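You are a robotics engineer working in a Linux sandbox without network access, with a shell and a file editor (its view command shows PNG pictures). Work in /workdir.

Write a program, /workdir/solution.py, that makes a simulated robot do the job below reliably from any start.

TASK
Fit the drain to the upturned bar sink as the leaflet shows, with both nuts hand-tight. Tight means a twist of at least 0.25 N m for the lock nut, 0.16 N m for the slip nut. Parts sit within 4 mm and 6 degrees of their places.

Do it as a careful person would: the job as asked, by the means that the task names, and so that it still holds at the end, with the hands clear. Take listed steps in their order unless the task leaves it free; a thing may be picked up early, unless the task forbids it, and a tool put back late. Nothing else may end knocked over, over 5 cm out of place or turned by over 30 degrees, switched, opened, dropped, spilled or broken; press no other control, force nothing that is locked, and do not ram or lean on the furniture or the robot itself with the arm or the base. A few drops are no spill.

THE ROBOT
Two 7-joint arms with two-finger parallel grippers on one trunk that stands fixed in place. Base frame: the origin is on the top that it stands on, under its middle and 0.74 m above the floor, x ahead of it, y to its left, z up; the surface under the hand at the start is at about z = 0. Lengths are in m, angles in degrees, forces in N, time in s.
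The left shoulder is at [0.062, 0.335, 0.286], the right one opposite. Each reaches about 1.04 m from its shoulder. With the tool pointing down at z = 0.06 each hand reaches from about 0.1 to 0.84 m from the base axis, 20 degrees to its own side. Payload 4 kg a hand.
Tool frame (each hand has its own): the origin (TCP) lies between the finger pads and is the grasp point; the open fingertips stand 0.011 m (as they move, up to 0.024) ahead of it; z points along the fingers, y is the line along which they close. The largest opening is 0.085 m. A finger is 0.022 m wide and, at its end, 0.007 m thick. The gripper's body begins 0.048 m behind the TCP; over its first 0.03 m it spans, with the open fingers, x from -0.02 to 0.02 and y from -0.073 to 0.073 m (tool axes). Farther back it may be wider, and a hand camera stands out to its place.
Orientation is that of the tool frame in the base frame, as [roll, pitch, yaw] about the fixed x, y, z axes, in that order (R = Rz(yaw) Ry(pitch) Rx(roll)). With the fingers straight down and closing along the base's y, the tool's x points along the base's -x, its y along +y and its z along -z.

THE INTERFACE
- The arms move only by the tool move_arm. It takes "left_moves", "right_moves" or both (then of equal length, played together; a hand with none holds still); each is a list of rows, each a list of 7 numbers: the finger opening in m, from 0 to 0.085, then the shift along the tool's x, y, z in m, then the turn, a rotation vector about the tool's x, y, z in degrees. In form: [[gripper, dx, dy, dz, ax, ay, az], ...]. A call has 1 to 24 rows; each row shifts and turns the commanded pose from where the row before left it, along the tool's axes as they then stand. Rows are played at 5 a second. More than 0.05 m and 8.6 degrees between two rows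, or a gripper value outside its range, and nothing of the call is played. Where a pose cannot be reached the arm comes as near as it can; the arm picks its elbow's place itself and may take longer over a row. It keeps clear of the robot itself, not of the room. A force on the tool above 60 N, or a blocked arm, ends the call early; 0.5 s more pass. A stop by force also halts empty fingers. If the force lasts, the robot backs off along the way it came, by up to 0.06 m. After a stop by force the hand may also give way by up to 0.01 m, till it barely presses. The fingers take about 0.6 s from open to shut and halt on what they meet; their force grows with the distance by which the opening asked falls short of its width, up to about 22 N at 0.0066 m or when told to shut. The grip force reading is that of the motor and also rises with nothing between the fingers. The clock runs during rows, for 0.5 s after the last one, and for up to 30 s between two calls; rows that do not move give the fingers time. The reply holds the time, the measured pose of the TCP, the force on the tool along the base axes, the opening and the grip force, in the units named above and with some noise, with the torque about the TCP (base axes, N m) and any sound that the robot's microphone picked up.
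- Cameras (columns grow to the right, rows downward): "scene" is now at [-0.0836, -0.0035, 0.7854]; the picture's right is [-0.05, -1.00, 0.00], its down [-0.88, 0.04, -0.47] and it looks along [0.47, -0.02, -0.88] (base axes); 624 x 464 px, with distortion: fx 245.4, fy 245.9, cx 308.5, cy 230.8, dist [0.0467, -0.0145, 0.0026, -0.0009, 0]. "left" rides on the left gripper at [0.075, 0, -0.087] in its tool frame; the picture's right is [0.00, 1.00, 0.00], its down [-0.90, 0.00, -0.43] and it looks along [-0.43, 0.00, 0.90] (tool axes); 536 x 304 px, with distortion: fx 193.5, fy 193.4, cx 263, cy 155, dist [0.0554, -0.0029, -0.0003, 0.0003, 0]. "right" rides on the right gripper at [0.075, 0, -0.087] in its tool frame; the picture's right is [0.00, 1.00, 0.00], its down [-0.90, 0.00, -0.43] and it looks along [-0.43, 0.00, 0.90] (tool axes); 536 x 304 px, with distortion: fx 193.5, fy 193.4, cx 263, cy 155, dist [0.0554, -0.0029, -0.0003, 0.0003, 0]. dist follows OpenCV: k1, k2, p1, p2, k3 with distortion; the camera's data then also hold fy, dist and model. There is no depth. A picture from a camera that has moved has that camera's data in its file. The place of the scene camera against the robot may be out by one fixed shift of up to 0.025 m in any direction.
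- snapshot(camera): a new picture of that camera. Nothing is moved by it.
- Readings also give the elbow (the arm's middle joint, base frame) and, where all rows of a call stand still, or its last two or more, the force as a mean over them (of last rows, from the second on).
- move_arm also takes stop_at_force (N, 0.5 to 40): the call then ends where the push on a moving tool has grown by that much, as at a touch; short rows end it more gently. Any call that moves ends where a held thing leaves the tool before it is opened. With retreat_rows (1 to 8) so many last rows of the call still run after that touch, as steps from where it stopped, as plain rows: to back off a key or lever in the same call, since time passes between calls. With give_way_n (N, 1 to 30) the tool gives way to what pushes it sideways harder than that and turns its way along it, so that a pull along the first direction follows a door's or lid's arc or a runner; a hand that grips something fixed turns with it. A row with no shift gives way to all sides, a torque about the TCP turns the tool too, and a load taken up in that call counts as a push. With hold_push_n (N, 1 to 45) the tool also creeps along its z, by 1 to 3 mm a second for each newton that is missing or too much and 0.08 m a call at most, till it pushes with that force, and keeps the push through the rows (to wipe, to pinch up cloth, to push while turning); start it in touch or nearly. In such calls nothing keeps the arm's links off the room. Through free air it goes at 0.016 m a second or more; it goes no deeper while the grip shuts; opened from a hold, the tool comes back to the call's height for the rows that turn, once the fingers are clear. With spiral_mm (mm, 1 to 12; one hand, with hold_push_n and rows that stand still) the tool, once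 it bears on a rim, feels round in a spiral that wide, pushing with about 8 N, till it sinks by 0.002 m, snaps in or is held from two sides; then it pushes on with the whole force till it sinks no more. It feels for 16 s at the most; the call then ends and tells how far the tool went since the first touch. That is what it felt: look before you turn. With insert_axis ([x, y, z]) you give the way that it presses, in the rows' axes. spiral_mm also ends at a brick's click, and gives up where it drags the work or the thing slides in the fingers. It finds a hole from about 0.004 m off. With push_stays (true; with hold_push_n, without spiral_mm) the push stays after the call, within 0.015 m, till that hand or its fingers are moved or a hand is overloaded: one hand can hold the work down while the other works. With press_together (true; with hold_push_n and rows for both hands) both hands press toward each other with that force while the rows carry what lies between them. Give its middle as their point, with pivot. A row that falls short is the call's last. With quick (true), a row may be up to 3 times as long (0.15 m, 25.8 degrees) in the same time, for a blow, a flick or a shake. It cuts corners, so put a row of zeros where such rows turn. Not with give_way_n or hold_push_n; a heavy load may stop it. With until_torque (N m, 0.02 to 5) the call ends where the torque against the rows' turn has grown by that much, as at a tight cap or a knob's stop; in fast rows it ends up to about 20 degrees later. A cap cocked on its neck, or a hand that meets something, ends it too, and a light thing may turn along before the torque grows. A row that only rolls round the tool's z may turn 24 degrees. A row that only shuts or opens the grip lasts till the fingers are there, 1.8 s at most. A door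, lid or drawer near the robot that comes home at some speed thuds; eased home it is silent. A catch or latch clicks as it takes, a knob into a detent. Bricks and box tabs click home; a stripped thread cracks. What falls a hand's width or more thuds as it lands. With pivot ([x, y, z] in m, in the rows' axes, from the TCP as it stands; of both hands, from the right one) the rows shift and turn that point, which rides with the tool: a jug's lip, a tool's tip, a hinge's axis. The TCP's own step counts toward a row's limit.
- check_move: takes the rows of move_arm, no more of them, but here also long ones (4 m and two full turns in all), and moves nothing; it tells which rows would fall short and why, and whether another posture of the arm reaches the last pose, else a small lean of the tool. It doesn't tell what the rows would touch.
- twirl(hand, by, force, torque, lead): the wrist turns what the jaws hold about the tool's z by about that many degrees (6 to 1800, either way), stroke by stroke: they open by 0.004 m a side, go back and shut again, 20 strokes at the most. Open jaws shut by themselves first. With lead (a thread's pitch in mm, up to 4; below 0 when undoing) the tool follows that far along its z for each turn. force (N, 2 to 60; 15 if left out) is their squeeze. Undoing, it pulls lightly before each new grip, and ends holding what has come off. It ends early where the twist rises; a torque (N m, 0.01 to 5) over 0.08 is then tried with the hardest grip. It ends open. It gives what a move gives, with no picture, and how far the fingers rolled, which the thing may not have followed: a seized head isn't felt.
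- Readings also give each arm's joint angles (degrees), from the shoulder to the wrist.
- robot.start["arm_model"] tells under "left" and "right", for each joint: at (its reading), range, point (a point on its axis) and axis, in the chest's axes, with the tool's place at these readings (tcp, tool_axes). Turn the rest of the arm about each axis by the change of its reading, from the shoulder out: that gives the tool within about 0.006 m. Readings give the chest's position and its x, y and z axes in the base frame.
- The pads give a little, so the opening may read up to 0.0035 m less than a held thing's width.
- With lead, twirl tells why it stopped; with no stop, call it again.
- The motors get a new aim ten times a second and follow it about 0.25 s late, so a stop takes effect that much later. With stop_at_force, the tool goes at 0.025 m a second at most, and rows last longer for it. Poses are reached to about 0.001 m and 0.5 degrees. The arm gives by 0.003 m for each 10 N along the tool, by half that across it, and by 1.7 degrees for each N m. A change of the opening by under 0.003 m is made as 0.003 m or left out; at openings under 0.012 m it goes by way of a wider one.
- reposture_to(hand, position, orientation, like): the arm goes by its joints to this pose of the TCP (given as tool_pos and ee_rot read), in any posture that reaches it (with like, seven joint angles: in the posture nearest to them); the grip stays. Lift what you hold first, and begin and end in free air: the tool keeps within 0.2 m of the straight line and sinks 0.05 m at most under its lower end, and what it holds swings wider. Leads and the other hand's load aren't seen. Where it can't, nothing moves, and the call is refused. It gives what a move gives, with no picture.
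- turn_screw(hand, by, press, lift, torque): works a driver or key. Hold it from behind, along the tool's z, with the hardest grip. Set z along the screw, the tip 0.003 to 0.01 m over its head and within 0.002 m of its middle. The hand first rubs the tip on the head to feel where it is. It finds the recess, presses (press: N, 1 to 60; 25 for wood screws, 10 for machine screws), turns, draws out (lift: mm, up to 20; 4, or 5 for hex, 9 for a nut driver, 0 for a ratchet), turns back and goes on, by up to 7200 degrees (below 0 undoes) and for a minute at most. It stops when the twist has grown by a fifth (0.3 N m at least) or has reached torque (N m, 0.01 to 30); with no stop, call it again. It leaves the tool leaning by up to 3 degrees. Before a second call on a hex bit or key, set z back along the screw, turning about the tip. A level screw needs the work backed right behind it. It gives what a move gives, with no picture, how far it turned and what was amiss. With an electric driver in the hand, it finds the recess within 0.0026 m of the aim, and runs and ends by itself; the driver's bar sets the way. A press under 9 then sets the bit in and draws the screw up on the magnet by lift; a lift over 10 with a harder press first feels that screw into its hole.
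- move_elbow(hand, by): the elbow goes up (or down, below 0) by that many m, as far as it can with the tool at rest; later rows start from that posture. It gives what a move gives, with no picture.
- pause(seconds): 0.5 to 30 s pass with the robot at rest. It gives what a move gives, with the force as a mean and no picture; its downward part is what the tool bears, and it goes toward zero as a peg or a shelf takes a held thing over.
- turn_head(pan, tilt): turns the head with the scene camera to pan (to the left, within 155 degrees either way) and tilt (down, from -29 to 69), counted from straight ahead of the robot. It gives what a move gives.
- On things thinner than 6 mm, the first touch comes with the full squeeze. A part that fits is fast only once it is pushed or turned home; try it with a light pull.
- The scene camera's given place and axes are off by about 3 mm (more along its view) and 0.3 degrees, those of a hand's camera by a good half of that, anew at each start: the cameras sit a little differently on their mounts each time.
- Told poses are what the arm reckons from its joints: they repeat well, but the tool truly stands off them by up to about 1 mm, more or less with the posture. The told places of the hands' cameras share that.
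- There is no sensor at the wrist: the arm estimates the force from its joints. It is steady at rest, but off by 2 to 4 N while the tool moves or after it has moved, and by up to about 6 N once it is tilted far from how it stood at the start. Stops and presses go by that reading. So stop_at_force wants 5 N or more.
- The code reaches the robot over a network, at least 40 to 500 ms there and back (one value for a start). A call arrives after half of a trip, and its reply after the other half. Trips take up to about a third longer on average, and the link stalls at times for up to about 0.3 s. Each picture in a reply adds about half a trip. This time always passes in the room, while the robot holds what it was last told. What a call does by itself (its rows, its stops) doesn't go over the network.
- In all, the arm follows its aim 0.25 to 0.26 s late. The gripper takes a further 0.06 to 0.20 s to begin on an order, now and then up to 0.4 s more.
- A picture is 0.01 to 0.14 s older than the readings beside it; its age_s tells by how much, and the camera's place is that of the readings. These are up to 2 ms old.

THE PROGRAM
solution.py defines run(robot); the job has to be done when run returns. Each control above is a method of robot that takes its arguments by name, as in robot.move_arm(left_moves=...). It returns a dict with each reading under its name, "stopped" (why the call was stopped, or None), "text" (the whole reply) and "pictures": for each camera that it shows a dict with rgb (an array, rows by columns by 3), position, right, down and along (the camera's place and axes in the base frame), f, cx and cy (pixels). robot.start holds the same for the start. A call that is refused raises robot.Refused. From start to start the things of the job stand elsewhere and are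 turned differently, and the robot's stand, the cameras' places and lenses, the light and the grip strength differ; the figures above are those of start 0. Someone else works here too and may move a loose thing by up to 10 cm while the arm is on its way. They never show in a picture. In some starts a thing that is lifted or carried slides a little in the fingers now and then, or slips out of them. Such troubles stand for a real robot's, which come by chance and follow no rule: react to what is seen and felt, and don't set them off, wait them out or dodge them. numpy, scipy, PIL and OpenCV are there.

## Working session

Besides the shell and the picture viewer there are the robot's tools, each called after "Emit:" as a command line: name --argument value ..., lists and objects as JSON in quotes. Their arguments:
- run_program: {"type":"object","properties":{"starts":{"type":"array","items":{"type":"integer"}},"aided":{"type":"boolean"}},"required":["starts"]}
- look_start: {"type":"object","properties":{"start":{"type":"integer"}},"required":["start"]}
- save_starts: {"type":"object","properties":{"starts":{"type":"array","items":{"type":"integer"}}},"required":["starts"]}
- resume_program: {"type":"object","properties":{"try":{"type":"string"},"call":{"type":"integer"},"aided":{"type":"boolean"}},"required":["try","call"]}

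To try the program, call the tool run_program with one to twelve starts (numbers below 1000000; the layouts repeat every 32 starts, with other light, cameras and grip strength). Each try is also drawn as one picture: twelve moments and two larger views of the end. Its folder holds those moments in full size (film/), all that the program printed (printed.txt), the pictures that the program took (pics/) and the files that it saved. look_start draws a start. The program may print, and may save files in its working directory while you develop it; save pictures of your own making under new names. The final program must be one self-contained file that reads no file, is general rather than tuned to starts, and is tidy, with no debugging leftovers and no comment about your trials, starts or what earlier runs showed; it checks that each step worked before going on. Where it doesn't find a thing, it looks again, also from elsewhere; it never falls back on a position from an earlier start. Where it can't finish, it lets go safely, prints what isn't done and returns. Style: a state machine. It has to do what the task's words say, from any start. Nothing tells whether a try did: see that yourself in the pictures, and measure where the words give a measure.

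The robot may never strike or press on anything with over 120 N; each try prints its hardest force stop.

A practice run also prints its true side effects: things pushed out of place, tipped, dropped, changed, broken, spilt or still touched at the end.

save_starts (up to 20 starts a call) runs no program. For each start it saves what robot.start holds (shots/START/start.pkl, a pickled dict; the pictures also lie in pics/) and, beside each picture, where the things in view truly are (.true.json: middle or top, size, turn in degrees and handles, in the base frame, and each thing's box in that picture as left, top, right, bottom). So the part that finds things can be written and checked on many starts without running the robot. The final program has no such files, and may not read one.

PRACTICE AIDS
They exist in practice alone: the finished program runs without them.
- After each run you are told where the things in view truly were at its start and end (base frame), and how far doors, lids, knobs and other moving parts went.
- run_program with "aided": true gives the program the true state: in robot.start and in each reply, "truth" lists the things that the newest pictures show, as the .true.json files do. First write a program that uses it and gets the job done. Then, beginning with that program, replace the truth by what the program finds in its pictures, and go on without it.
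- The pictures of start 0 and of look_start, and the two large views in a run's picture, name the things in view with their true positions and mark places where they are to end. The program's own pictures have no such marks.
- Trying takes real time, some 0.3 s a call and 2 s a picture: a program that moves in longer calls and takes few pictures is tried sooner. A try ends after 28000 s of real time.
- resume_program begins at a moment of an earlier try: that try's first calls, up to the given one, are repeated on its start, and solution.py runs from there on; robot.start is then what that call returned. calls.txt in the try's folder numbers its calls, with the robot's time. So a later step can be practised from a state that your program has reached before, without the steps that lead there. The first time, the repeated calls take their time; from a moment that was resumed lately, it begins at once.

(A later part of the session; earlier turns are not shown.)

```bash
cd /workdir; cat src/a_geom.py src/b_things.py src/c_vision.py
```

```text
"""Fit the strainer drain to the upturned bar sink, in the leaflet's order.

Every part of the drain is a turned shape, so it is found by matching the outline of its
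profile to the pictures. The sink is found by the two dark pads beside its outlet.
Lengths are in m and angles in degrees, in the base frame unless stated otherwise.
"""
import itertools
from collections import Counter
from contextlib import suppress
from dataclasses import dataclass

import cv2
import numpy as np
from scipy import ndimage
from scipy.spatial import ConvexHull
from scipy.spatial.transform import Rotation

UP = np.array([0.0, 0.0, 1.0])
HANDS = ("left", "right")


# ---------------------------------------------------------------------------- geometry

def rating(pair):
    """Pairs of a rating and a thing are compared by this."""
    return pair[0]


def length(v):
    return np.linalg.norm(v, axis=-1)


def unit(v):
    return v / (length(v)[..., None] + 1e-12)


def heading(angle):
    return np.array([np.cos(np.radians(angle)), np.sin(np.radians(angle)), 0.0])


def bearing(v):
    return np.degrees(np.arctan2(v[1], v[0]))


def wrap(angle):
    return (angle + 180) % 360 - 180


def angle_between(a, b):
    return np.degrees(np.arccos(np.clip(unit(a) @ unit(b), -1, 1)))


def turn(vector):
    """The rotation matrix of a rotation vector in degrees."""
    return cv2.Rodrigues(np.radians(np.asarray(vector, float)))[0]


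def frame_along(axis):
    """Axes whose z is the given direction."""
    side = unit(np.cross(axis, [0.0, 1.0, 0.0] if abs(axis[1]) < 0.9 else [1.0, 0.0, 0.0]))
    return np.column_stack([side, np.cross(axis, side), axis])


def tipped_to(axis):
    """The least rotation that takes the vertical to this direction."""
    return turn(unit(np.cross(UP, axis)) * angle_between(UP, axis))


def grid(reach, step, axes):
    """Shifts along two axes, within reach."""
    steps = np.arange(-round(reach / step), round(reach / step) + 1) * step
    return np.array(list(itertools.product(steps, steps))) @ np.asarray(axes, float)


def attitude(yaw, lean=0.0):
    """Tool axes: fingers down, camera toward yaw, then leaned about the closing line.

    A positive lean swings the fingers toward yaw and so raises the camera."""
    ahead = heading(yaw)
    return np.column_stack([ahead, np.cross(-UP, ahead), -UP]) @ turn([0, lean, 0])


def circle(radius, z, count=8):
    return np.array([radius * heading(a) + z * UP for a in np.arange(count) * 360 / count])


@dataclass
class Pose:
    p: np.ndarray
    R: np.ndarray

    def outward(self, points):
        """From this pose's axes to those that it is given in."""
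        return np.asarray(points) @ self.R.T + self.p

    def inward(self, points):
        return (np.asarray(points) - self.p) @ self.R

    def moved(self, shift):
        return Pose(self.p + shift, self.R)

    def carrying(self, other):
        return Pose(self.outward(other.p), self.R @ other.R)

    def seen_from(self, other):
        return Pose(other.inward(self.p), other.R.T @ self.R)

    def toward(self, other, share):
        swing = Rotation.from_matrix(self.R.T @ other.R).as_rotvec(degrees=True)
        return Pose(self.p + share * (other.p - self.p), self.R @ turn(share * swing))

    def apart(self, other):
        """Distance and angle to another pose."""
        cosine = (np.trace(self.R.T @ other.R) - 1) / 2
        return length(other.p - self.p), np.degrees(np.arccos(np.clip(cosine, -1, 1)))

    @property
    def axis(self):
        return self.R[:, 2]

    @property
    def yaw(self):
        return bearing(self.R[:, 1]) + 90

    @property
    def lean(self):
        return np.degrees(np.arctan2(self.axis @ heading(self.yaw), -self.axis[2]))


# ---------------------------------------------------------------------------- the things

SINK_TOP = 0.127
SINK_HALF = (0.124, 0.116)                  # half width of the bowl at the table and on top
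RIM_TOP, RIM_WIDTH = 0.003, 0.026           # the flat rim on which the bowl stands
PAD_SPAN, PAD_HALF = (0.0647, 0.0985), 0.0596  # a pad's distances from the outlet; half length
REST_TOP = 0.018
OUTLET_TOP = 0.193
PITCH = 0.0022

# Weights of red, green and blue that make a material stand out, and the level it passes.
TINTS = {"black": ((-0.33, -0.33, -0.33), -0.75), "dark": ((-0.33, -0.33, -0.33), -9.0),
         "red": ((1.0, -1.5, 0.0), 0.05), "brass": ((0.0, 1.0, -1.2), -0.15),
         "blue": ((-1.2, 0.0, 1.0), 0.05), "bright": ((0.0, 0.0, 1.0), 0.0),
         "light": ((0.25, 0.4, 0.35), 0.0), "grey": ((-0.6, 0.0, 1.0), 0.0)}


@dataclass(eq=False)
class Part:
    """A turned part. Its origin is the middle of its foot, the right way up.

    A face with a tone below 0 is in the dark unless the part is upside down."""
    name: str
    tint: str
    profile: tuple      # corners (radius, height, tone of the face to the next corner)
    seat: float         # height of its foot where it is put on
    width: float = 0.0  # what the jaws close on
    grip: float = 0.0   # height of the fingertips over its foot

    def __post_init__(self):
        self.profile = np.array(self.profile, float)
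        corners = self.profile[:, :2]
        self.radius, self.height = corners.max(axis=0)
        self.cloud = np.vstack([circle(r, z, 12)       # points all over its surface
                                for a, b in zip(corners, np.roll(corners, -1, axis=0))
                                for r, z in np.linspace(a, b, int(length(b - a) / 0.012) + 2)[1:]])

    def radius_at(self, z):
        """The outer radius at these heights; zero above and below the part."""
        outside = self.profile[1:self.profile[:, 1].argmax() + 1]
        return np.interp(z, outside[:, 1], outside[:, 0], left=0, right=0)


def band(inner, outer, height, wall=1.0):
    return (inner, 0, 1), (outer, 0, wall), (outer, height, 1), (inner, height, wall)


OUTLET = Part("outlet", "bright", ((0, 0, 1), (0.0425, 0, 1), (0.0425, 0.010, 1),
                                   (0.023, 0.037, 1), (0.023, 0.066, 1), (0, 0.066, 1)), SINK_TOP)
GASKET = Part("rubber gasket", "black", band(0.043, 0.0538, 0.003), 0.127, 0.011)
RING = Part("friction ring", "red", band(0.043, 0.054, 0.002), 0.130, 0.011)
SHELL = Part("lock shell", "bright",
             ((0.044, 0, 1), (0.053, 0, 1), (0.053, 0.004, 1), (0.0287, 0.0335, 0.6), (0.0287, 0.042, 1),
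              (0.024, 0.042, 0), (0.024, 0.0335, -0.6), (0.044, 0.009, -0.6)), 0.132, 0.057, 0.033)
LOCK_NUT = Part("lock nut", "brass", band(0.0242, 0.027, 0.009, 0.5), 0.183, 0.057, 0.0015)
WASHER = Part("tailpiece washer", "blue",
              ((0.0152, 0, 1), (0.0166, 0, 0.8), (0.0166, 0.002, 1), (0.0222, 0.002, 0.8),
               (0.0222, 0.0035, 1), (0.0166, 0.0035, 0.8), (0.0166, 0.0115, 1),
               (0.0152, 0.0115, 0.8)), 0.191, 0.034, 0.0053)
TAILPIECE = Part("tailpiece", "bright",
                 ((0.0164, 0, 1), (0.022, 0, 0.6), (0.022, 0.002, 0.6), (0.0185, 0.002, 0.6),
                  (0.0185, 0.076, 1), (0.0164, 0.076, 0.2)), 0.195, 0.037, 0.045)
SLIP_NUT = Part("slip nut", "bright",
                ((0.0232, 0, 1), (0.0272, 0, 0.1), (0.0287, 0.0005, 0.1), (0.0287, 0.0145, 0.1),
                 (0.0263, 0.015, 1), (0.02, 0.015, 0.1), (0.02, 0.012, -0.8), (0.0232, 0.012, -0.8)),
                0.192, 0.057, 0.003)
PARTS = (GASKET, RING, SHELL, LOCK_NUT, WASHER, TAILPIECE, SLIP_NUT)
RINGS = (GASKET, RING)
PERCHED = (TAILPIECE, SLIP_NUT)     # these go onto a part that only lies loose in its place
WALL, WALL_WIDTH = 0.0485, 0.011    # mean radius and width of a ring's wall, and of the shell's lip
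ROLLING = {TAILPIECE: 90, SHELL: 126, SLIP_NUT: 90}     # tilt of the parts that can lie on their sides
NUTS = (LOCK_NUT, SLIP_NUT)
TIGHT_SEAT = {LOCK_NUT: 0.174, SLIP_NUT: 0.185}


def upright(pose):
    return pose.axis[2] > 0.7


def on_side(pose):
    return abs(pose.axis[2]) < 0.7


def on_sink(pose):
    return pose.p[2] > SINK_TOP - 0.02


def pinched(part, pose):
    """Whether a part is too wide for the jaws as it lies, and so is taken by its wall."""
    return part in RINGS or (part is SHELL and pose.axis[2] < 0)


def span(part, pose):
    """What the jaws close on when they take a part as it lies."""
    if pinched(part, pose):
        return WALL_WIDTH
    return part.width if upright(pose) or part is not WASHER else 2 * part.radius


def cast(part, origin, rays):
    """How far along each ray the part is met (in its own frame), and that face's tone."""
    r0, z0, tone = part.profile.T[:, :, None]
    r1, z1, _ = np.roll(part.profile, -1, axis=0).T[:, :, None]
    flat = z0 == z1
    with np.errstate(all="ignore"):
        t = (z0 - origin[2]) / rays[:, 2]
        r = np.hypot(origin[0] + t * rays[:, 0], origin[1] + t * rays[:, 1])
        depth = np.where(flat & ((r - r0) * (r - r1) <= 0) & (t > 0), t, np.inf)
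        slope = (r1 - r0) / (z1 - z0)
        level = r0 + slope * (origin[2] - z0)
        a = rays[:, 0] ** 2 + rays[:, 1] ** 2 - (slope * rays[:, 2]) ** 2
        b = rays[:, :2] @ origin[:2] - slope * rays[:, 2] * level
        root = np.sqrt(b * b - a * (origin[:2] @ origin[:2] - level ** 2))
        for t in ((-b - root) / a, (-b + root) / a):
            z = origin[2] + t * rays[:, 2]
            met = ~flat & ((z - z0) * (z - z1) <= 0) & (t > 0) & (t < depth)
            depth = np.where(met, t, depth)
    nearest = depth.min(axis=0)
    return nearest, np.where(np.isfinite(nearest), tone[depth.argmin(axis=0), 0], 0.0)


@dataclass
class Outline:
    """Points on visible edges, in the thing's own frame."""
    points: np.ndarray
    tangents: np.ndarray
    falls: np.ndarray   # the way across the edge in which the tint gets weaker
    free: np.ndarray    # true where the edge borders on whatever lies behind the thing
    tint: str           # that sets the thing off from what lies behind it

    def only(self, keep):
        return Outline(self.points[keep], self.tangents[keep], self.falls[keep], self.free[keep], self.tint)


def part_outline(part, pose, eye, others=(), spacing=0.003):
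    """The edges of a part that show from eye; others are (part, pose) that may hide it."""
    origin = pose.inward(eye)
    points, tangents = [], []
    for (r0, z0, _), (r1, z1, _) in zip(part.profile, np.roll(part.profile, -1, axis=0)):
        angles = np.arange(0, 2 * np.pi, spacing / r0)
        spokes = np.column_stack([np.cos(angles), np.sin(angles), 0 * angles])
        points.append(r0 * spokes + z0 * UP)
        tangents.append(np.cross(UP, spokes))
        if abs(z1 - z0) < spacing:
            continue
        cosine = (r0 + (r1 - r0) / (z1 - z0) * (origin[2] - z0)) / (length(origin[:2]) + 1e-9)
        for side in (-1, 1) if abs(cosine) < 1 else ():
            spoke = heading(bearing(origin) + side * np.degrees(np.arccos(cosine)))
            start, run = r0 * spoke + z0 * UP, (r1 - r0) * spoke + (z1 - z0) * UP
            shares = np.arange(spacing / 2, length(run), spacing)[:, None] / length(run)
            points.append(start + shares * run)
            tangents.append(np.tile(unit(run), (len(shares), 1)))
    points, tangents = np.vstack(points), np.vstack(tangents)
    rays = points - origin
    across = unit(np.cross(rays, tangents))
    sides = np.vstack([rays - 1e-4 * across, rays + 1e-4 * across])
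    depth, tone = cast(part, origin, sides)
    tone = np.abs(tone) if pose.axis[2] < 0.2 else np.maximum(tone, 0)
    tint = part.tint
    if on_side(pose):       # its faces are lit differently, and steel mirrors the table
        tone, tint = np.ceil(tone), "grey" if tint == "bright" and not on_sink(pose) else tint
    for other, at in others:
        hidden = cast(other, at.inward(eye), sides @ pose.R.T @ at.R)[0] < 0.995 * depth
        depth[hidden], tone[hidden] = np.inf, 0.0
    (depth_a, depth_b), (tone_a, tone_b) = depth.reshape(2, -1), tone.reshape(2, -1)
    keep = np.abs(np.minimum(depth_a, depth_b) - 1) * length(rays) < 0.004
    keep &= np.abs(tone_a - tone_b) > 0.3
    falls = across * np.sign(tone_a - tone_b)[:, None]
    return Outline(points, tangents, falls, np.isinf(np.maximum(depth_a, depth_b)), tint).only(keep)


def pad_outline(sink, eye, others=(), spacing=0.004):
    """The edges of the sink's two pads; the sink's x runs from the outlet to a pad."""
    rows = []
    for side in (-1, 1):
        for x, fall in zip(PAD_SPAN, (-1, 1)):
            rows += [(side * x, y, 0.0008, 0, 1, 0, side * fall, 0, 0)
                     for y in np.arange(0.004 - PAD_HALF, PAD_HALF - 0.003, 1.5 * spacing)]
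        for end in (-1, 1):
            rows += [(side * x, end * PAD_HALF, 0.0008, 1, 0, 0, 0, end, 0)
                     for x in np.arange(PAD_SPAN[0] + 0.003, PAD_SPAN[1] - 0.002, spacing / 2)]
    points, tangents, falls = np.hsplit(np.array(rows, float), 3)
    keep = np.ones(len(points), bool)
    for other, at in others:
        keep &= cast(other, at.inward(eye), (sink.outward(points) - eye) @ at.R)[0] > 1
    return Outline(points, tangents, falls, np.ones(len(points), bool), "dark").only(keep)


# ---------------------------------------------------------------------------- the gripper

WIDEST = 0.085
PAD_WIDTH = 0.022
PALM = -0.048
CAMERA = np.array([0.075, 0.0, -0.087])
CAMERA_VIEW = unit(np.array([-0.43, 0.0, 0.90]))


def fingertip(opening):
    """How far the fingertips stand ahead of the TCP."""
    return np.interp(opening, [0, 0.02, 0.034, 0.044, 0.058, 0.07, 0.085],
                     [0.024, 0.0243, 0.0232, 0.0222, 0.0195, 0.0165, 0.011])


def gripper_blocks(opening):
    """Corners of the convex blocks of the fingers, knuckles and palm, in the tool frame."""
    tip, inner = fingertip(opening), opening / 2
    knuckle = 0.056 + 0.2 * opening
    slices = (((0.011, inner, inner + 0.007, tip), (0.012, inner, inner + 0.015, tip - 0.02),
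               (0.013, inner, inner + 0.018, tip - 0.04)),
              ((0.02, inner, inner + 0.024, tip - 0.04), (0.02, 0.01, knuckle, tip - 0.066),
               (0.02, 0.01, knuckle, -0.078)),
              ((0.02, 0, 0.04, PALM), (0.036, 0, 0.04, -0.08)))
    return [np.array([(sx * x, side * y, z) for x, y0, y1, z in block
                      for sx in (-1, 1) for y in (y0, y1)])
            for block in slices for side in (-1, 1)]


# ---------------------------------------------------------------------------- pictures

TABLE_COLOUR = np.array([1.25, 1.0, 0.74], np.float32)     # where grey has equal channels


class Picture:
    """A colour-balanced picture and its camera. mount corrects the camera's told place."""

    def __init__(self, data, mount, hand=None, opening=None):
        self.told = Pose(np.array(data["position"], float),
                         np.column_stack([data[k] for k in ("right", "down", "along")]))
        self.focal = np.array([data["f"], data.get("fy", data["f"])])
        self.middle = np.array([data["cx"], data["cy"]])
        self.lens = np.array(data.get("dist", np.zeros(5)), float)
        self.hand, self.opening = hand, opening
        self.remount(mount)
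        self.size = np.array(data["rgb"].shape[1::-1])
        self.cover = np.zeros(data["rgb"].shape[:2], np.uint8)      # 1 gripper, 2 border
        if hand is not None:
            for block in gripper_blocks(opening):
                corners = self.pixels(hand.outward(block), clip=False).round().astype(np.int32)
                cv2.fillConvexPoly(self.cover, cv2.convexHull(corners), 1)
            self.cover = cv2.dilate(self.cover, np.ones((5, 5), np.uint8))
        self.cover = np.pad(self.cover[3:-3, 3:-3], 3, constant_values=2)
        self.balance(data["rgb"].astype(np.float32) + 1)
        self.slopes = {}

    def remount(self, mount):
        self.camera = self.told.carrying(Pose(mount[:3], turn(mount[3:])))

    def balance(self, rgb):
        """Scale the colours by the table's, and note where the bare table shows."""
        soft = cv2.blur(rgb, (3, 3))
        red, blue = np.log(soft[..., 0] / soft[..., 1]), np.log(soft[..., 2] / soft[..., 1])
        brown = (red > 0.1) & (red < 0.45) & (blue < -0.15) & (blue > -0.55) & (soft[..., 1] > 45)
        table = np.median(soft[brown], axis=0) if brown.mean() > 0.02 else 115 * TABLE_COLOUR
        self.colour = rgb * (TABLE_COLOUR / table)
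        self.table = ((np.abs(red - np.log(table[0] / table[1])) < 0.075)
                      & (np.abs(blue - np.log(table[2] / table[1])) < 0.12)
                      & (np.abs(np.log(soft[..., 1] / table[1])) < 0.45))

    def pixels(self, points, clip=True):
        local = self.camera.inward(points)
        depth = np.maximum(local[..., 2], 1e-3)
        x, y = local[..., 0] / depth, local[..., 1] / depth
        r2 = np.minimum(x * x + y * y, 3.0)
        k1, k2, p1, p2, k3 = self.lens
        scale = 1 + r2 * (k1 + r2 * (k2 + r2 * k3)) + 2 * (p1 * y + p2 * x) * (r2 < 3)
        uv = np.stack([x * scale + p2 * r2, y * scale + p1 * r2], -1) * self.focal + self.middle
        return np.clip(uv, 0, self.size - 1) if clip else uv

    def at(self, image, uv):
        index = (uv + 0.5).astype(np.intp)
        return image[index[..., 1], index[..., 0]]

    def sees(self, points, uv=None):
        """Which points are in the picture and not behind the gripper."""
        cover = self.at(self.cover, self.pixels(points) if uv is None else uv)
        if self.hand is None:
            return cover == 0
        between_jaws = np.abs((points - self.hand.p) @ self.hand.R[:, 1]) < self.opening / 2
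        return cover <= between_jaws

    def shows_table(self, points):
        """Whether bare table shows where these points would be."""
        return np.mean(self.sees(points) & self.at(self.table, self.pixels(points))) > 0.8

    def bare(self, strict):
        """Where the table shows in whole patches; with strict, not printed card of its colour."""
        bare, size = self.table & (self.cover == 0), 5
        if strict:
            shade = cv2.GaussianBlur(np.log(self.colour[..., 1]), (0, 0), 1.0)
            bare &= np.hypot(*np.gradient(shade)) < 0.06
            size = 11 if self.hand is None else 25
        return cv2.morphologyEx(bare.astype(np.uint8), cv2.MORPH_OPEN, np.ones((size, size), np.uint8)) > 0

    def ground(self, z, step):
        """Points on the level z, one for each step x step pixels."""
        uv = np.mgrid[2:self.size[0] - 2:step, 2:self.size[1] - 2:step].reshape(2, -1).T
        uv = uv[self.at(self.cover, uv) == 0]
        matrix = np.array([[self.focal[0], 0, self.middle[0]], [0, self.focal[1], self.middle[1]],
                           [0, 0, 1]])
        flat = cv2.undistortPoints(uv[:, None].astype(float), matrix, self.lens)[:, 0]
        rays = np.column_stack([flat, np.ones(len(flat))]) @ self.camera.R.T
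        rays = rays[unit(rays)[:, 2] < -0.3]
        return self.camera.p + rays * ((z - self.camera.p[2]) / rays[:, 2:])

    def tinted(self, tint):
        return self.colour @ np.array(TINTS[tint][0], np.float32)

    def slope(self, tint):
        """Per pixel, the way in which the tint falls off: a vector of length 0 to 1."""
        if tint not in self.slopes:
            field = cv2.GaussianBlur(np.maximum(self.tinted(tint), TINTS[tint][1]), (0, 0), 0.8)
            fall = -np.dstack(np.gradient(field)[::-1])
            weak = 0.05 if tint in ("bright", "dark", "light") else 0.02
            self.slopes[tint] = fall / np.hypot(length(fall), weak)[..., None]
        return self.slopes[tint]

    def trace(self, outline, pose):
        """An outline's pixels, and its normals toward the weaker tint."""
        uv, along, across = (self.pixels(pose.outward(outline.points + 1e-4 * step), clip=False)
                             for step in (0, outline.tangents, outline.falls))
        normals = unit(along - uv) @ np.array([[0.0, 1.0], [-1.0, 0.0]])
        return uv, normals * np.sign(np.sum(normals * (across - uv), axis=1))[:, None]

    def amid_table(self, outline, pose):
        """Whether bare table shows along most of an outline."""
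        uv, normals = self.trace(outline.only(outline.free & self.sees(pose.outward(outline.points))), pose)
        return self.at(self.table, np.clip(uv + 4 * normals, 0, self.size - 1)).sum() > 0.6 * len(uv)

    def match(self, outline, pose, shifts=np.zeros((1, 3)), either=False):
        """How well the outline lies on edges, from 0 to 1, for each shift of the pose.

        With either, a border against the background may be darker or brighter."""
        if len(outline.points) < 8:
            return np.zeros(len(shifts))
        points = pose.outward(outline.points) + shifts[:, None]
        uv, normals = self.pixels(points), self.trace(outline, pose)[1]
        agree = np.zeros(uv.shape[:2])
        for name, own in ((outline.tint, outline.free), ("light", ~outline.free)):
            agree[:, own] = np.sum(self.at(self.slope(name), uv[:, own]) * normals[own], axis=-1)
        agree = np.where(outline.free & either, np.abs(agree), agree)
        seen = self.sees(points, uv)
        return np.sum(agree * seen, axis=1) / np.maximum(seen.sum(axis=1), 0.5 * len(normals))

    def edges(self, outline, pose, reach, either=False):
        """The edges within reach pixels of an outline: model points, pixels and normals."""
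        outline = outline.only(self.sees(pose.outward(outline.points)))
        uv, normals = self.trace(outline, pose)
        steps = np.arange(-reach - 1, reach + 1.1, 0.5)
        line = uv[:, None] + steps[:, None] * normals[:, None]
        values = np.where(outline.free[:, None], *(
            ndimage.map_coordinates(cv2.GaussianBlur(self.tinted(name), (0, 0), 0.6),
                                    [line[..., 1], line[..., 0]], order=1)
            for name in (outline.tint, "light")))
        fall, steps = values[:, :-2] - values[:, 2:], steps[1:-1]
        fall = np.where((outline.free & either)[:, None], np.abs(fall), fall)
        peaks = (fall[:, 1:-1] >= fall[:, :-2]) & (fall[:, 1:-1] > fall[:, 2:]) & (fall[:, 1:-1] > 0.025)
        merit = peaks * np.sqrt(np.abs(fall[:, 1:-1])) / (1 + (steps[1:-1] / reach) ** 2)
        best, found = merit.argmax(axis=1) + 1, peaks.any(axis=1)
        before, top, after = (fall[np.arange(len(uv)), best + k] for k in (-1, 0, 1))
        offset = steps[best] + 0.25 * (before - after) / np.minimum(before - 2 * top + after, -1e-9)
        return outline.points[found], (uv + offset[:, None] * normals)[found], normals[found]


def solve(misses, x, spread):
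    """Robust least squares on misses in pixels, with a prior of that spread about zero."""
    for _ in range(4):
        miss = misses(x)
        slopes = np.column_stack([(misses(x + step) - miss) * 100 for step in np.diag(spread / 100)])
        weighted = slopes.T / (1 + (miss / 0.6) ** 2)
        x = x - spread * np.linalg.solve(weighted @ slopes + 2 * np.eye(len(x)),
                                         weighted @ miss + 2 * x / spread)
    return x


def edge_misses(picture, pose, edges):
    points, uv, normals = edges
    return np.sum((picture.pixels(pose.outward(points), clip=False) - uv) * normals, axis=1)


def nudged(pose, x, axes=np.eye(3), pivot=np.zeros(3)):
    """The pose shifted by x[:3] and turned by x[3:] along axes, about a point of its own."""
    R = turn(axes @ x[3:]) @ pose.R
    return Pose(pose.outward(pivot) + axes @ x[:3] - R @ pivot, R)


def fit(picture, outline_at, guess, spread, axes=np.eye(3), pivot=np.zeros(3), either=False):
    """Draw a pose onto the edges in a picture. Gives its match and the pose."""
    x, spread, pose = np.zeros(6), np.maximum(spread, 1e-6), guess
    for reach in (3, 2, 1.5):
        edges = picture.edges(outline_at(pose), pose, reach, either)
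        x = solve(lambda x: edge_misses(picture, nudged(guess, x, axes, pivot), edges), x, spread)
        pose = nudged(guess, x, axes, pivot)
    return picture.match(outline_at(pose), pose, either=either)[0], pose


def fit_part(picture, part, guess, spread, others=(), axes=np.eye(3), either=False):
    return fit(picture, lambda pose: part_outline(part, pose, picture.camera.p, others, 0.002),
               guess, spread, axes, part.height / 2 * UP, either)


def misfit(picture, part, pose):
    """The mean distance of a part's outline from the edges, in pixels: a finer test than a match."""
    outline = part_outline(part, pose, picture.camera.p, (), 0.002)
    misses = np.abs(edge_misses(picture, pose, picture.edges(outline, pose, 3)))
    return 2 - np.sum(np.maximum(2 - misses, 0)) / max(picture.sees(pose.outward(outline.points)).sum(), 1)


def search_sink(picture):
    """Where in a picture the sink's top is most likely to be."""
    cell, half = 0.004, 28
    x, y = np.mgrid[-0.2:1.0:cell, -0.8:0.8:cell]
    level = np.dstack([x, y, np.full_like(x, SINK_TOP)])
    uv = picture.pixels(level).astype(np.float32)
    flat = cv2.remap(np.minimum(picture.tinted("bright"), 1.6), uv[..., 0], uv[..., 1],
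                     cv2.INTER_LINEAR)
    flat[~picture.sees(level)] = 1.0
    offsets = np.dstack(np.mgrid[-half:half + 1, -half:half + 1]) * cell
    best = (-np.inf, None)
    for yaw in range(0, 180, 5):
        out, along = np.abs(offsets @ heading(yaw)[:2]), np.abs(offsets @ heading(yaw + 90)[:2])
        pads = (out > PAD_SPAN[0]) & (out < PAD_SPAN[1]) & (along < PAD_HALF)
        steel = ~pads & (np.maximum(out, along) < 0.108) & (length(offsets) > 0.06)
        dark, bright, square = (cv2.filter2D(image, -1, (mask / mask.sum()).astype(np.float32))
                                for image, mask in ((flat, pads), (flat, steel), (flat ** 2, steel)))
        merit = bright - dark - np.sqrt(np.maximum(square - bright ** 2, 0))
        peak = np.unravel_index(merit.argmax(), merit.shape)
        if merit[peak] > best[0]:
            best = (merit[peak], Pose(level[peak], turn(yaw * UP)))
    return best[1]


def lying(part, middle, axis):
    """The pose of a part with this axis that rests on the level of middle, below that point."""
    R = frame_along(axis)
    rise = np.max(-(part.profile[:, 1] - part.height / 2) * axis[2]
                  + part.profile[:, 0] * length(axis[:2]))
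    return Pose(middle + rise * UP - part.height / 2 * axis, R)


def search_part(picture, part, axis, spots):
    """The best few of the spots for a part that rests there with this axis: match and pose."""
    if not len(spots):
        return []
    either = spots[0, 2] >= SINK_TOP - 0.001
    tiles = (picture.pixels(spots) // 64) @ [1, 100]
    merit = np.zeros(len(spots))
    for tile in np.unique(tiles):
        here = np.flatnonzero(tiles == tile)
        middle = spots[here].mean(axis=0)
        pose = lying(part, middle, axis)
        outline = part_outline(part, pose, picture.camera.p, (), part.radius / 4.5)
        merit[here] = picture.match(outline, pose, spots[here] - middle, either)
    poses = []
    while len(poses) < 6 and merit.max() > 0.28:
        best = spots[merit.argmax()]
        poses.append((merit.max(), lying(part, best, axis)))
        merit[length(spots - best) < 0.015] = 0
    return poses
```

```bash
cd /workdir; cat src/d_room.py src/f_eyes.py
```

```text
# ---------------------------------------------------------------------------- the room

def rod(start, end, radius):
    """A cylinder, as foot, axis, length and radius, that covers both ends."""
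    axis = unit(end - start)
    return start - radius * axis, axis, length(end - start) + 2 * radius, radius


def cylinders(part, pose):
    """Cylinders that together cover a part."""
    found = []
    for (r0, z0, _), (r1, z1, _) in zip(part.profile, part.profile[1:]):
        pieces = 0 if z1 <= z0 else 1 if r0 == r1 else 3
        for k in range(pieces):
            radius = max(r0 + (r1 - r0) * k / pieces, part.width / 2)
            found.append((pose.outward((z0 + (z1 - z0) * k / pieces) * UP), pose.axis,
                          (z1 - z0) / pieces, radius))
    return found


def cylinder_gap(points, foot, axis, extent, radius):
    offset = points - foot
    along = offset @ axis
    aside = np.sqrt(np.maximum(np.sum(offset * offset, axis=-1) - along ** 2, 0))
    return np.hypot(np.maximum(aside - radius, 0), np.maximum(np.maximum(-along, along - extent), 0))


def excess(value, scale):
    return (np.maximum(value, 0) / scale) ** 2


def patches(cells):
    """For each cell that is set, the number of cells in its patch."""
    labels = ndimage.label(cells, np.ones((3, 3)))[0]
    return np.bincount(labels.ravel())[labels] * cells


class Room:
    """What is known to stand where, and where the pictures have shown free space."""
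    CELL = 0.0125
    CORNER = np.array([-0.5, -1.0])
    LEVELS = np.array([0.0, 0.04, 0.09, 0.14, 0.20, 0.30])
    LOW_LEVELS = 2      # on these, shadows and the seal rest leave many cells unknown
    SINKAGE = 0.004     # fingertips may come this much nearer to what a part lies on

    def __init__(self, shoulders, pan):
        self.shoulders, self.pan = shoulders, pan
        self.sink = None
        self.fitted = {}        # part on the outlet: height of its foot
        self.loose = {}         # other part: its pose
        self.last_seen = {}     # part: where to begin looking for it
        self.facing = {}        # part: its axis when it was last seen or put down
        self.lifted = set()     # parts that may have fallen onto the sink
        self.cells = np.pad(np.dstack(np.mgrid[:128, :160]) * self.CELL + self.CORNER,
                            ((0, 0), (0, 0), (0, 1)))
        self.free = np.zeros((len(self.LEVELS) - 1, 128, 160), bool)
        self.bounds = self.leeway = None

    def place(self, part, pose):
        self.loose[part], self.last_seen[part], self.facing[part] = pose, pose.p, pose.axis

    def on_outlet(self, z):
        return Pose(np.array([*self.sink.p[:2], z]), np.eye(3))

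    def stack(self, without=None):
        return [(part, self.on_outlet(z)) for part, z in {OUTLET: SINK_TOP, **self.fitted}.items()
                if part is not without]

    def stack_top(self):
        return max(pose.p[2] + part.height for part, pose in self.stack())

    def on_drain(self, part, pose):
        """Whether a loose part is round the outlet or on it."""
        return length((pose.outward(part.height / 2 * UP) - self.sink.p)[:2]) < 0.02 + part.radius

    def beside_sink(self, points):
        """How far points lie outside the bowl's wall; negative within it."""
        half = np.interp(points[..., 2], (0, SINK_TOP), SINK_HALF)[..., None]
        over = np.abs(self.sink.inward(points)[..., :2]) - half + 0.04
        return length(np.maximum(over, 0)) - 0.04

    def ground(self, point):
        """The level of the sink, its rim or the table below a point."""
        beside = self.beside_sink(point)
        return SINK_TOP if beside < 0 < point[2] - 0.1 else RIM_TOP if beside < RIM_WIDTH else 0.0

    def depth_within(self, points, without=None):
        """How deep points would be within the sink or the drain; the drain's mouth is open."""
        z, stack = points[:, 2], self.stack(without)
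        girth = np.max([part.radius_at(z - pose.p[2]) for part, pose in stack], axis=0)
        in_drain = np.minimum(girth - length((points - self.sink.p)[:, :2]),
                              max(pose.p[2] + part.height for part, pose in stack) - 0.008 - z)
        return np.maximum(in_drain, np.minimum(-self.beside_sink(points), SINK_TOP - z))

    def behind_sink(self, points, eye):
        rays = eye - points
        return np.any([(self.beside_sink(points + rays * ((z - points[:, 2:]) / rays[:, 2:])) < 0)
                       & (points[:, 2] < z - 0.01) for z in (0.04, 0.08, SINK_TOP)], axis=0)

    def screens(self, part):
        """The things that may hide a part, or be mistaken for it."""
        return self.stack(without=part) + [(other, pose) for other, pose in self.loose.items()
                                           if other is not part and other in (SHELL, TAILPIECE)]

    def trunk(self):
        ahead = heading(self.pan)
        return [(np.zeros(3), UP, 0.09, 0.052),
                rod(0.045 * ahead + 0.1 * UP, -0.085 * ahead + 0.1 * UP, 0.028),
                rod(0.1 * UP, -0.17 * ahead + 0.78 * UP, 0.024)]

    def gaps(self, points, without=None, extra=()):
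        """The distances of points from the sink and from each other solid thing."""
        solids = [self.trunk(), [c for item in self.stack(without) for c in cylinders(*item)]]
        solids += [[(shoulder * [1, 1, 0], UP, 0.34, 0.048)] for shoulder in self.shoulders]
        solids += [cylinders(part, pose) for part, pose in self.loose.items() if part is not without]
        solids += [list(extra)] if extra else []
        above = points[..., 2] - SINK_TOP + self.SINKAGE
        return np.array([np.hypot(np.maximum(self.beside_sink(points), 0), np.maximum(above, 0))]
                        + [np.min([cylinder_gap(points, *c) for c in solid], axis=0)
                           for solid in solids])

    def note(self, picture):
        """Whatever lies between a camera and bare table is free, and so is the air above it."""
        for level, z in enumerate(self.LEVELS[:-1]):
            uv = picture.pixels(self.cells + z * UP)
            self.free[level:] |= picture.at(picture.bare(strict=z < 0.08), uv)
        areas = patches(ndimage.binary_opening(self.free[0], np.ones((3, 3))))
        table = self.cells[areas > 0.2 * areas.max()]
        around = [shoulder + circle(0.15, 0) for shoulder in self.shoulders]
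        self.bounds = ConvexHull(np.vstack([table] + around)[:, :2]).equations
        known = self.beside_sink(self.cells) < 0.035
        for place, radius in ([(s, 0.07) for s in self.shoulders] + [(np.zeros(3), 0.12)]
                              + [(pose.p, part.radius + 0.025) for part, pose in self.loose.items()]):
            known |= length((self.cells - place)[..., :2]) < radius
        known |= self.inside(self.cells) < 0
        unknown = ~(self.free | known)
        for level in range(self.LOW_LEVELS, len(unknown)):      # a tall thing hides more than a speck
            unknown[level] = patches(unknown[level]) > 8
        self.leeway = np.array([ndimage.distance_transform_edt(~cells) * self.CELL for cells in unknown])

    def inside(self, points):
        """How far points lie within the table's edge, beyond which there may be a wall."""
        return -np.max(points[..., :2] @ self.bounds[:, :2].T + self.bounds[:, 2], axis=-1)

    def clearings(self, near, shoulder):
        """Spots of bare table with room all round and in easy reach of a shoulder, nearest first."""
        roomy = ndimage.distance_transform_edt(self.free[0]) * self.CELL > 0.075
        spots = self.cells[::3, ::3][roomy[::3, ::3]]
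        spots = spots[(self.gaps(spots).min(axis=0) > 0.09) & (self.inside(spots) > 0.12)
                      & (np.abs(length((spots - shoulder)[:, :2]) - 0.43) < 0.2)]
        return spots[np.argsort(length(spots - near))]

    def unknown(self, points, radii):
        """On each level, how near each set of balls comes to what is not known to be free."""
        cell = np.clip(np.round((points[..., :2] - self.CORNER) / self.CELL).astype(int), 0,
                       np.array(self.free.shape[1:]) - 1)
        level = np.searchsorted(self.LEVELS[1:], points[..., 2] - radii)
        gaps = np.array([np.where(level == k, leeway[cell[..., 0], cell[..., 1]] - radii, 1.0).min(axis=-1)
                         for k, leeway in enumerate(self.leeway)])
        return np.vstack([gaps[:self.LOW_LEVELS].clip(min=0), gaps[self.LOW_LEVELS:]])


# ---------------------------------------------------------------------------- finding things

LEVEL = np.eye(3)[:2]
SPOKES = np.arange(0, 360, 10)          # bearings from the middle of a ring
CLOSE_MATCH, FAR_MATCH = 0.6, 0.4       # least match in a hand's picture and in the scene's
SEAT_PLAY = (4e-4, 4e-4, 0.001, 0, 0, 0)


def fit_beside(picture, outline_at, guess, shifts, spread, either=False):
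    """Fit a pose, beginning from the shift of the guess that matches best."""
    merit = picture.match(outline_at(guess), guess, shifts, either)
    return fit(picture, outline_at, guess.moved(shifts[merit.argmax()]), spread, either=either)


def find_pads(room, picture, held=(), play=0.0):
    """The sink's pose in a picture, its height free by about play; None if its pads do not show."""
    others = room.stack() + list(held) if room.sink else []
    for guess in (room.sink, None):
        if guess is None:
            guess, others = search_sink(picture), list(held)
        match, pose = fit_beside(picture, lambda pose: pad_outline(pose, picture.camera.p, others), guess,
                                 grid(0.036, 0.0015, LEVEL), (0.03, 0.03, play, 0, 0, 10))
        if match > 0.65:
            return pose
    return None


def locate_sink(room, picture, held=()):
    """Update the sink's pose from a picture. Tells whether its pads show there."""
    pose = find_pads(room, picture, held)
    room.sink = pose or room.sink
    return pose is not None


def mount_error(room, pictures):
    """The error of a camera's mount that makes the pads agree in its pictures, or None."""
    def misses(x):
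        sink = nudged(room.sink, np.array([x[6], x[7], 0, 0, 0, x[8]]))
        for picture, _ in views:
            picture.remount(x[:6])
        return np.concatenate([edge_misses(picture, sink, edges) for picture, edges in views])

    views = []
    for picture in pictures:
        pose = find_pads(room, picture, play=0.005)
        if pose:
            room.sink = pose.moved((SINK_TOP - pose.p[2]) * UP)
            outline = pad_outline(pose, picture.camera.p, room.stack(), 0.002)
            views.append((picture, picture.edges(outline, pose, 1.5)))
    if not views:
        return None
    x = solve(misses, np.zeros(9), np.array([0.002, 0.002, 0.003, 0.2, 0.2, 0.2, 0.02, 0.02, 5]))
    room.sink = nudged(room.sink, np.array([x[6], x[7], 0, 0, 0, x[8]]))
    return x[:6]


def supports(room, picture, part, near, reach, fallen, propped):
    """Sets of spots in a picture on which a part might rest."""
    levels = [0.0] + [REST_TOP] * (part in RINGS or propped)
    if fallen and part in room.lifted and picture.hand is not None:
        levels += list(np.arange(SINK_TOP, room.stack_top() + 0.01, 0.02 if propped else 1))
    for z in levels:
        spots = picture.ground(z, 3 if propped else 2)
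        if near is not None:
            spots = spots[length((spots - near)[:, :2]) < reach]
        from_outlet = length((spots - room.sink.p)[:, :2])
        if z > SINK_TOP:
            yield spots[from_outlet < 0.03 + part.radius / 2]
        elif z == SINK_TOP:
            yield spots[room.beside_sink(spots) < 0]
        else:
            keep = (room.beside_sink(spots) > 0) & (length(spots[:, :2]) > 0.05)
            for other, pose in room.loose.items():
                if other in PARTS[:PARTS.index(part)]:
                    keep &= length((spots - pose.p)[:, :2]) > other.radius
            yield spots[keep & (room.inside(spots) > -0.1)]


def postures(part):
    """Sets of axes with which a part might rest, whether it is then propped up, and a handicap."""
    yield [UP], False, 0.0
    if part in (WASHER, TAILPIECE, SLIP_NUT, SHELL):
        yield [-UP], False, 0.03
    if part in ROLLING:
        yield [turn(ROLLING[part] * heading(a)) @ UP for a in range(0, 360, 15)], False, 0.03
    for tilt in (0, 12, 25, 40, 56, 72) if part in RINGS + (SHELL,) else (0, 18, 40, 65, 90):
        axes = [turn(tilt * heading(a)) @ UP for a in range(0, 360 if tilt else 1, 30)]
        yield axes, True, 0.03 if part in RINGS else 0.06


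def plausible(room, picture, part, pose, slack):
    """Whether a part could have this pose: it is not within anything, and most of it shows."""
    points, eye = pose.outward(part.cloud), picture.camera.p
    if room.depth_within(points, without=part).max() > slack:
        return False
    shows = picture.sees(points) & ~room.behind_sink(points, eye)
    for other, at in room.screens(part):
        shows &= cast(other, at.inward(eye), (points - eye) @ at.R)[0] > 1
    if shows.mean() < 0.55:
        return False
    face = shows & (cast(part, pose.inward(eye), (points - eye) @ pose.R)[1] > 0.5)
    _, green, blue = picture.at(picture.colour, picture.pixels(points[face])).T
    if part.tint == "bright" and blue.sum() < 0.72 * green.sum():       # brass, not steel
        return False
    if part is TAILPIECE:       # the dark pads have much the same outline
        return np.sum(blue > (1.15 if on_sink(pose) else 0.85)) > len(blue) / 2
    outline = part_outline(part, pose, eye, (), part.radius / 8)
    if part in ROLLING and on_side(pose) and pose.axis[2] < 0.2:    # a plain shape, that much else has
        return picture.amid_table(outline, pose)
    return len(outline.points) > 55


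def doubtful(pose):
    """Whether a sighting needs a second one: the sink's edges mislead, and so do odd postures."""
    return on_sink(pose) or abs(pose.axis[2]) < 0.97


def must_lie_flat(picture, part, pose):
    """Whether a part is nearly level, with bare table all round and so nothing to prop it up."""
    around = pose.outward(part.height / 2 * UP) * [1, 1, 0] + circle(part.radius + 0.02, 0, 24)
    return part not in RINGS and abs(pose.axis[2]) > 0.85 and picture.shows_table(around)


def flipped(part, pose):
    return pose.carrying(Pose(part.height * UP, turn([180, 0, 0])))


def slid(picture, pose, point, z):
    """A pose slid along the line of sight through a point of it, till that is at the level z."""
    ray = picture.camera.p - point
    return pose.moved(ray * (z - point[2]) / ray[2])


def grounded(room, picture, part, pose):
    """A low pose, brought to rest on the table or on the sink's rim."""
    points = pose.outward(part.cloud)
    foot = points[points[:, 2] < points[:, 2].min() + 0.001].mean(axis=0)
    return slid(picture, pose, foot, room.ground(foot)) if foot[2] < RIM_TOP + 0.002 else pose


def sharpened(room, picture, part, guess):
    """The pose close to a tilted guess, and on the same level, that matches best."""
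    shifts, level = grid(0.0045, 0.0015, LEVEL), guess.outward(part.cloud)[:, 2].min()
    for step in (0.16, 0.08):
        foot, tries = np.array([*guess.outward(part.height / 2 * UP)[:2], level]), []
        for axis in unit(np.vstack([UP, circle(step, 1, 6)])) @ guess.R.T:
            pose = lying(part, foot, axis)
            outline = part_outline(part, pose, picture.camera.p, room.screens(part), part.radius / 6)
            merit = picture.match(outline, pose, shifts, on_sink(pose))
            tries.append((merit.max(), pose.moved(shifts[merit.argmax()])))
        guess = max(tries, key=rating)[1]
    return guess


def fit_resting(room, picture, part, guess):
    """Fit a part near a guess; unless it is clearly propped up, it rests as in the guess."""
    def fit_near(start, spread=(0.01, 0.01, 0, 0, 0, 8)):
        return fit_part(picture, part, grounded(room, picture, part, start), spread,
                        room.screens(part), either=on_sink(guess))

    match, pose = fit_near(guess)
    if picture.hand is None:
        return match, pose
    if part is WASHER or (part is TAILPIECE and on_side(pose)):      # much alike either way round
        other = fit_near(flipped(part, pose))
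        if misfit(picture, part, other[1]) < misfit(picture, part, pose) - 0.1:
            match, pose = other
    for _ in range(0 if must_lie_flat(picture, part, pose) else 3):
        better, loose = fit_near(pose, (0.005, 0.005, 0.005, 8, 8, 8))
        if better < match + (0.02 if 0.05 < abs(pose.axis[2]) < 0.995 else 0.08):
            break
        match, pose = better, loose
    if part in RINGS and abs(pose.axis[2]) > 0.99 and abs(pose.p[2] - REST_TOP) < 0.014:
        on_rest = fit_near(slid(picture, Pose(pose.p, np.eye(3)), pose.p, REST_TOP))
        if on_rest[0] > match - 0.07:
            match, pose = on_rest
    if part is SLIP_NUT and abs(pose.axis[2]) < 0.3:        # on its edge, it hardly shows which way it faces
        backward = pose.axis @ room.facing.get(part, pose.axis) < 0
    else:
        backward = part in RINGS + (LOCK_NUT,) and pose.axis[2] < 0
    return match, flipped(part, pose) if backward else pose


def sight(room, picture, part, near=None, reach=0.15, thorough=False, shun=()):
    """The pose of a part in a picture, or None."""
    match, pose = best_match(room, picture, part, near, reach, thorough, shun)
    return pose if match > (FAR_MATCH if picture.hand is None else CLOSE_MATCH) else None


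def best_match(room, picture, part, near=None, reach=0.15, thorough=False, shun=(), witness=None):
    """What looks most like a part, as match and pose. A thorough search tries odd postures too.

    A doubtful pose must also show in the witness picture."""
    best, sure = (0.0, None), False
    for axes, propped, handicap in itertools.islice(postures(part), None if thorough else 1):
        if propped and sure:
            break
        guesses = []
        for spots in supports(room, picture, part, near, reach, thorough, propped):
            for place in shun:
                spots = spots[length((spots - place)[:, :2]) > 0.035]
            for axis in axes:
                guesses += search_part(picture, part, axis, spots)
        guesses = (guess for _, guess in sorted(guesses, key=rating, reverse=True)
                   if plausible(room, picture, part, guess, 0.012)
                   and not (propped and must_lie_flat(picture, part, guess)))
        for guess in itertools.islice(guesses, 4):
            if propped or (part is SHELL and on_side(guess)):
                guess = sharpened(room, picture, part, guess)
            match, pose = fit_resting(room, picture, part, guess)
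            if match - handicap < best[0] or not plausible(room, picture, part, pose, 0.005):
                continue
            if not (witness and doubtful(pose)) or fit_resting(room, witness, part, pose)[0] > CLOSE_MATCH:
                best = (match - handicap, pose)
        sure = not propped and best[0] > (0.95 if part in RINGS else 0.78)
    return best


def fit_held(picture, part, held):
    """Where a held part now is in the tool frame: as it was, unless it has clearly slid.

    A part between the jaws can only sink and pitch; a ring, pinched by its wall, can do more."""
    hand, ring, starts = picture.hand, part in RINGS, []
    axes, before = attitude(hand.yaw), hand.carrying(held)
    unmoved, _ = fit_part(picture, part, before, (5e-4, 5e-4, 5e-4, 0, 1, 0), (), axes, True)
    slides = np.array([(x, 0, z) for x in range(-10 * ring, 10 * ring + 1, 2)
                       for z in range(-2, 13)]) @ axes.T / 1000
    for pitch, droop in itertools.product((0, -7, 7, -14, 14, -22, 22), (0, -8, 8) if ring else [0]):
        guess = nudged(before, np.array([0, 0, 0, droop, pitch, 0]), axes, (part.grip + 0.004) * UP)
        outline = part_outline(part, guess, picture.camera.p)
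        merit = picture.match(outline, guess, slides, True) - 0.004 * abs(pitch)
        starts.append((merit.max(), guess.moved(slides[merit.argmax()])))
    spread = (0.003, 0.002, 0.003, 5, 5, 0) if ring else (7e-4, 5e-4, 0.002, 0, 3, 0)
    match, pose = fit_part(picture, part, max(starts, key=rating)[1], spread, (), axes, True)
    return pose.seen_from(hand) if match > max(unmoved + (0.06 if ring else 0.15), 0.55) else held


def fit_from_above(picture, part, held):
    """Where a held part now is in the tool frame, seen along its axis, so that no tilt shows."""
    match, pose = fit_beside(picture, lambda pose: part_outline(part, pose, picture.camera.p, (), 0.002),
                             picture.hand.carrying(held), grid(0.006, 0.0005, LEVEL),
                             (0.0015, 0.0015, 0, 0, 0, 0), either=True)
    return pose.seen_from(picture.hand) if match > 0.45 else held


def tube_offset(room, picture, nut):
    """How far the tailpiece, seen through the slip nut, is off the outlet's axis; None if gone."""
    def mouth(pose):
        outline = part_outline(TAILPIECE, pose, picture.camera.p, [(SLIP_NUT, nut)], 0.002)
        return outline.only((outline.points[:, 2] > 0.075) & (length(outline.points[:, :2]) < 0.017))

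    seat = room.on_outlet(TAILPIECE.seat)
    match, pose = fit_beside(picture, mouth, seat, grid(0.004, 0.0005, LEVEL), (0.003, 0.003, 0, 0, 0, 0))
    return pose.p - seat.p if match > CLOSE_MATCH else None


def fit_nut(room, picture, nut):
    """The seat of a nut that is square on its thread; else its pose if it hangs on the rim, or None."""
    def fit_from(guess, shifts, spread):
        return fit_beside(picture, lambda pose: part_outline(nut, pose, picture.camera.p, others, 0.002),
                          guess, shifts, spread, either=True)

    others, across = room.stack(without=nut), grid(0.0015, 0.0005, [picture.camera.R[:, 0], UP])
    square = max(fit_from(room.on_outlet(z), across, SEAT_PLAY)[0]
                 for z in np.linspace(nut.seat, TIGHT_SEAT[nut], 4))
    if nut is LOCK_NUT:
        guesses = [Pose(room.on_outlet(nut.seat + 0.002).p + 0.005 * axis * [1, 1, 0], frame_along(axis))
                   for axis in unit(circle(0.45, 1, 8))]
        match, pose = max((fit_from(guess, grid(0.003, 0.001, LEVEL), (0.002, 0.002, 0.002, 6, 6, 0))
                           for guess in guesses), key=rating)
        if match > max(square + 0.13, CLOSE_MATCH) and angle_between(pose.axis, UP) > 14:
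            return pose
    return room.on_outlet(nut.seat) if square > (0.45 if nut is LOCK_NUT else CLOSE_MATCH) else None


def fit_seated(room, picture, part):
    """The pose of a part at its place on the outlet, square or cocked; None if it is not there."""
    if part in NUTS:
        return fit_nut(room, picture, part)
    seat, others = room.on_outlet(part.seat), room.stack(without=part)
    square, _ = fit_part(picture, part, seat, SEAT_PLAY, others, either=True)
    guesses = [lying(part, seat.p, axis) for axis in [UP, *unit(circle(0.18, 1, 6))]]
    match, pose = max((fit_part(picture, part, guess, (0.003, 0.003, 0.003, 6, 6, 0), others,
                                either=True) for guess in guesses), key=rating)
    if match > max(square + (0.04 if part in RINGS else 0.12), CLOSE_MATCH) and not seated(room, part, pose):
        return pose
    return seat if square > (0.7 if part in RINGS else 0.55) else None


def seated(room, part, pose):
    return (angle_between(pose.axis, UP) < 5 and pose.p[2] < part.seat + 0.003
            and length((pose.p - room.sink.p)[:2]) < 0.0035 and pose.p[2] > part.seat - 0.005)


def footing(picture, ring):
    """For each of SPOKES, a cost for what the fingers would meet if they pinched the ring there.

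    Edges beside the wall tell of uneven ground; on the rest, the place is between the ribs."""
    x, y = np.mgrid[-0.08:0.08:0.001, -0.08:0.08:0.001]
    level = ring.p + np.dstack([x, y, 0 * x]) @ tipped_to(ring.axis).T
    uv = picture.pixels(level).astype(np.float32)
    flat = cv2.remap(np.log(picture.tinted("light")), uv[..., 0], uv[..., 1], cv2.INTER_LINEAR)
    along_x, along_y = np.gradient(cv2.GaussianBlur(flat, (0, 0), 1.0))
    slopes = np.where(picture.sees(level), along_x + 1j * along_y, 0)
    costs = []
    for spoke in SPOKES:
        place = (x + 1j * y) * np.exp(-1j * np.radians(spoke))
        lanes = (np.abs(np.abs(place.real - WALL) - 0.018) < 0.007) & (np.abs(place.imag) < 0.016)
        costs.append(np.mean(np.abs(slopes[lanes]) ** 2) / 0.03 ** 2)
    if abs(ring.p[2] - REST_TOP) < 0.004 and angle_between(ring.axis, UP) < 5:
        ribs = np.degrees(np.angle(np.sum(slopes[np.hypot(x, y) < 0.038] ** 2))) / 2 + 90
        return np.array(costs) / 10 + np.minimum(excess(np.abs(wrap(2 * (SPOKES - ribs))) / 2, 9), 16)
    return np.array(costs)
```

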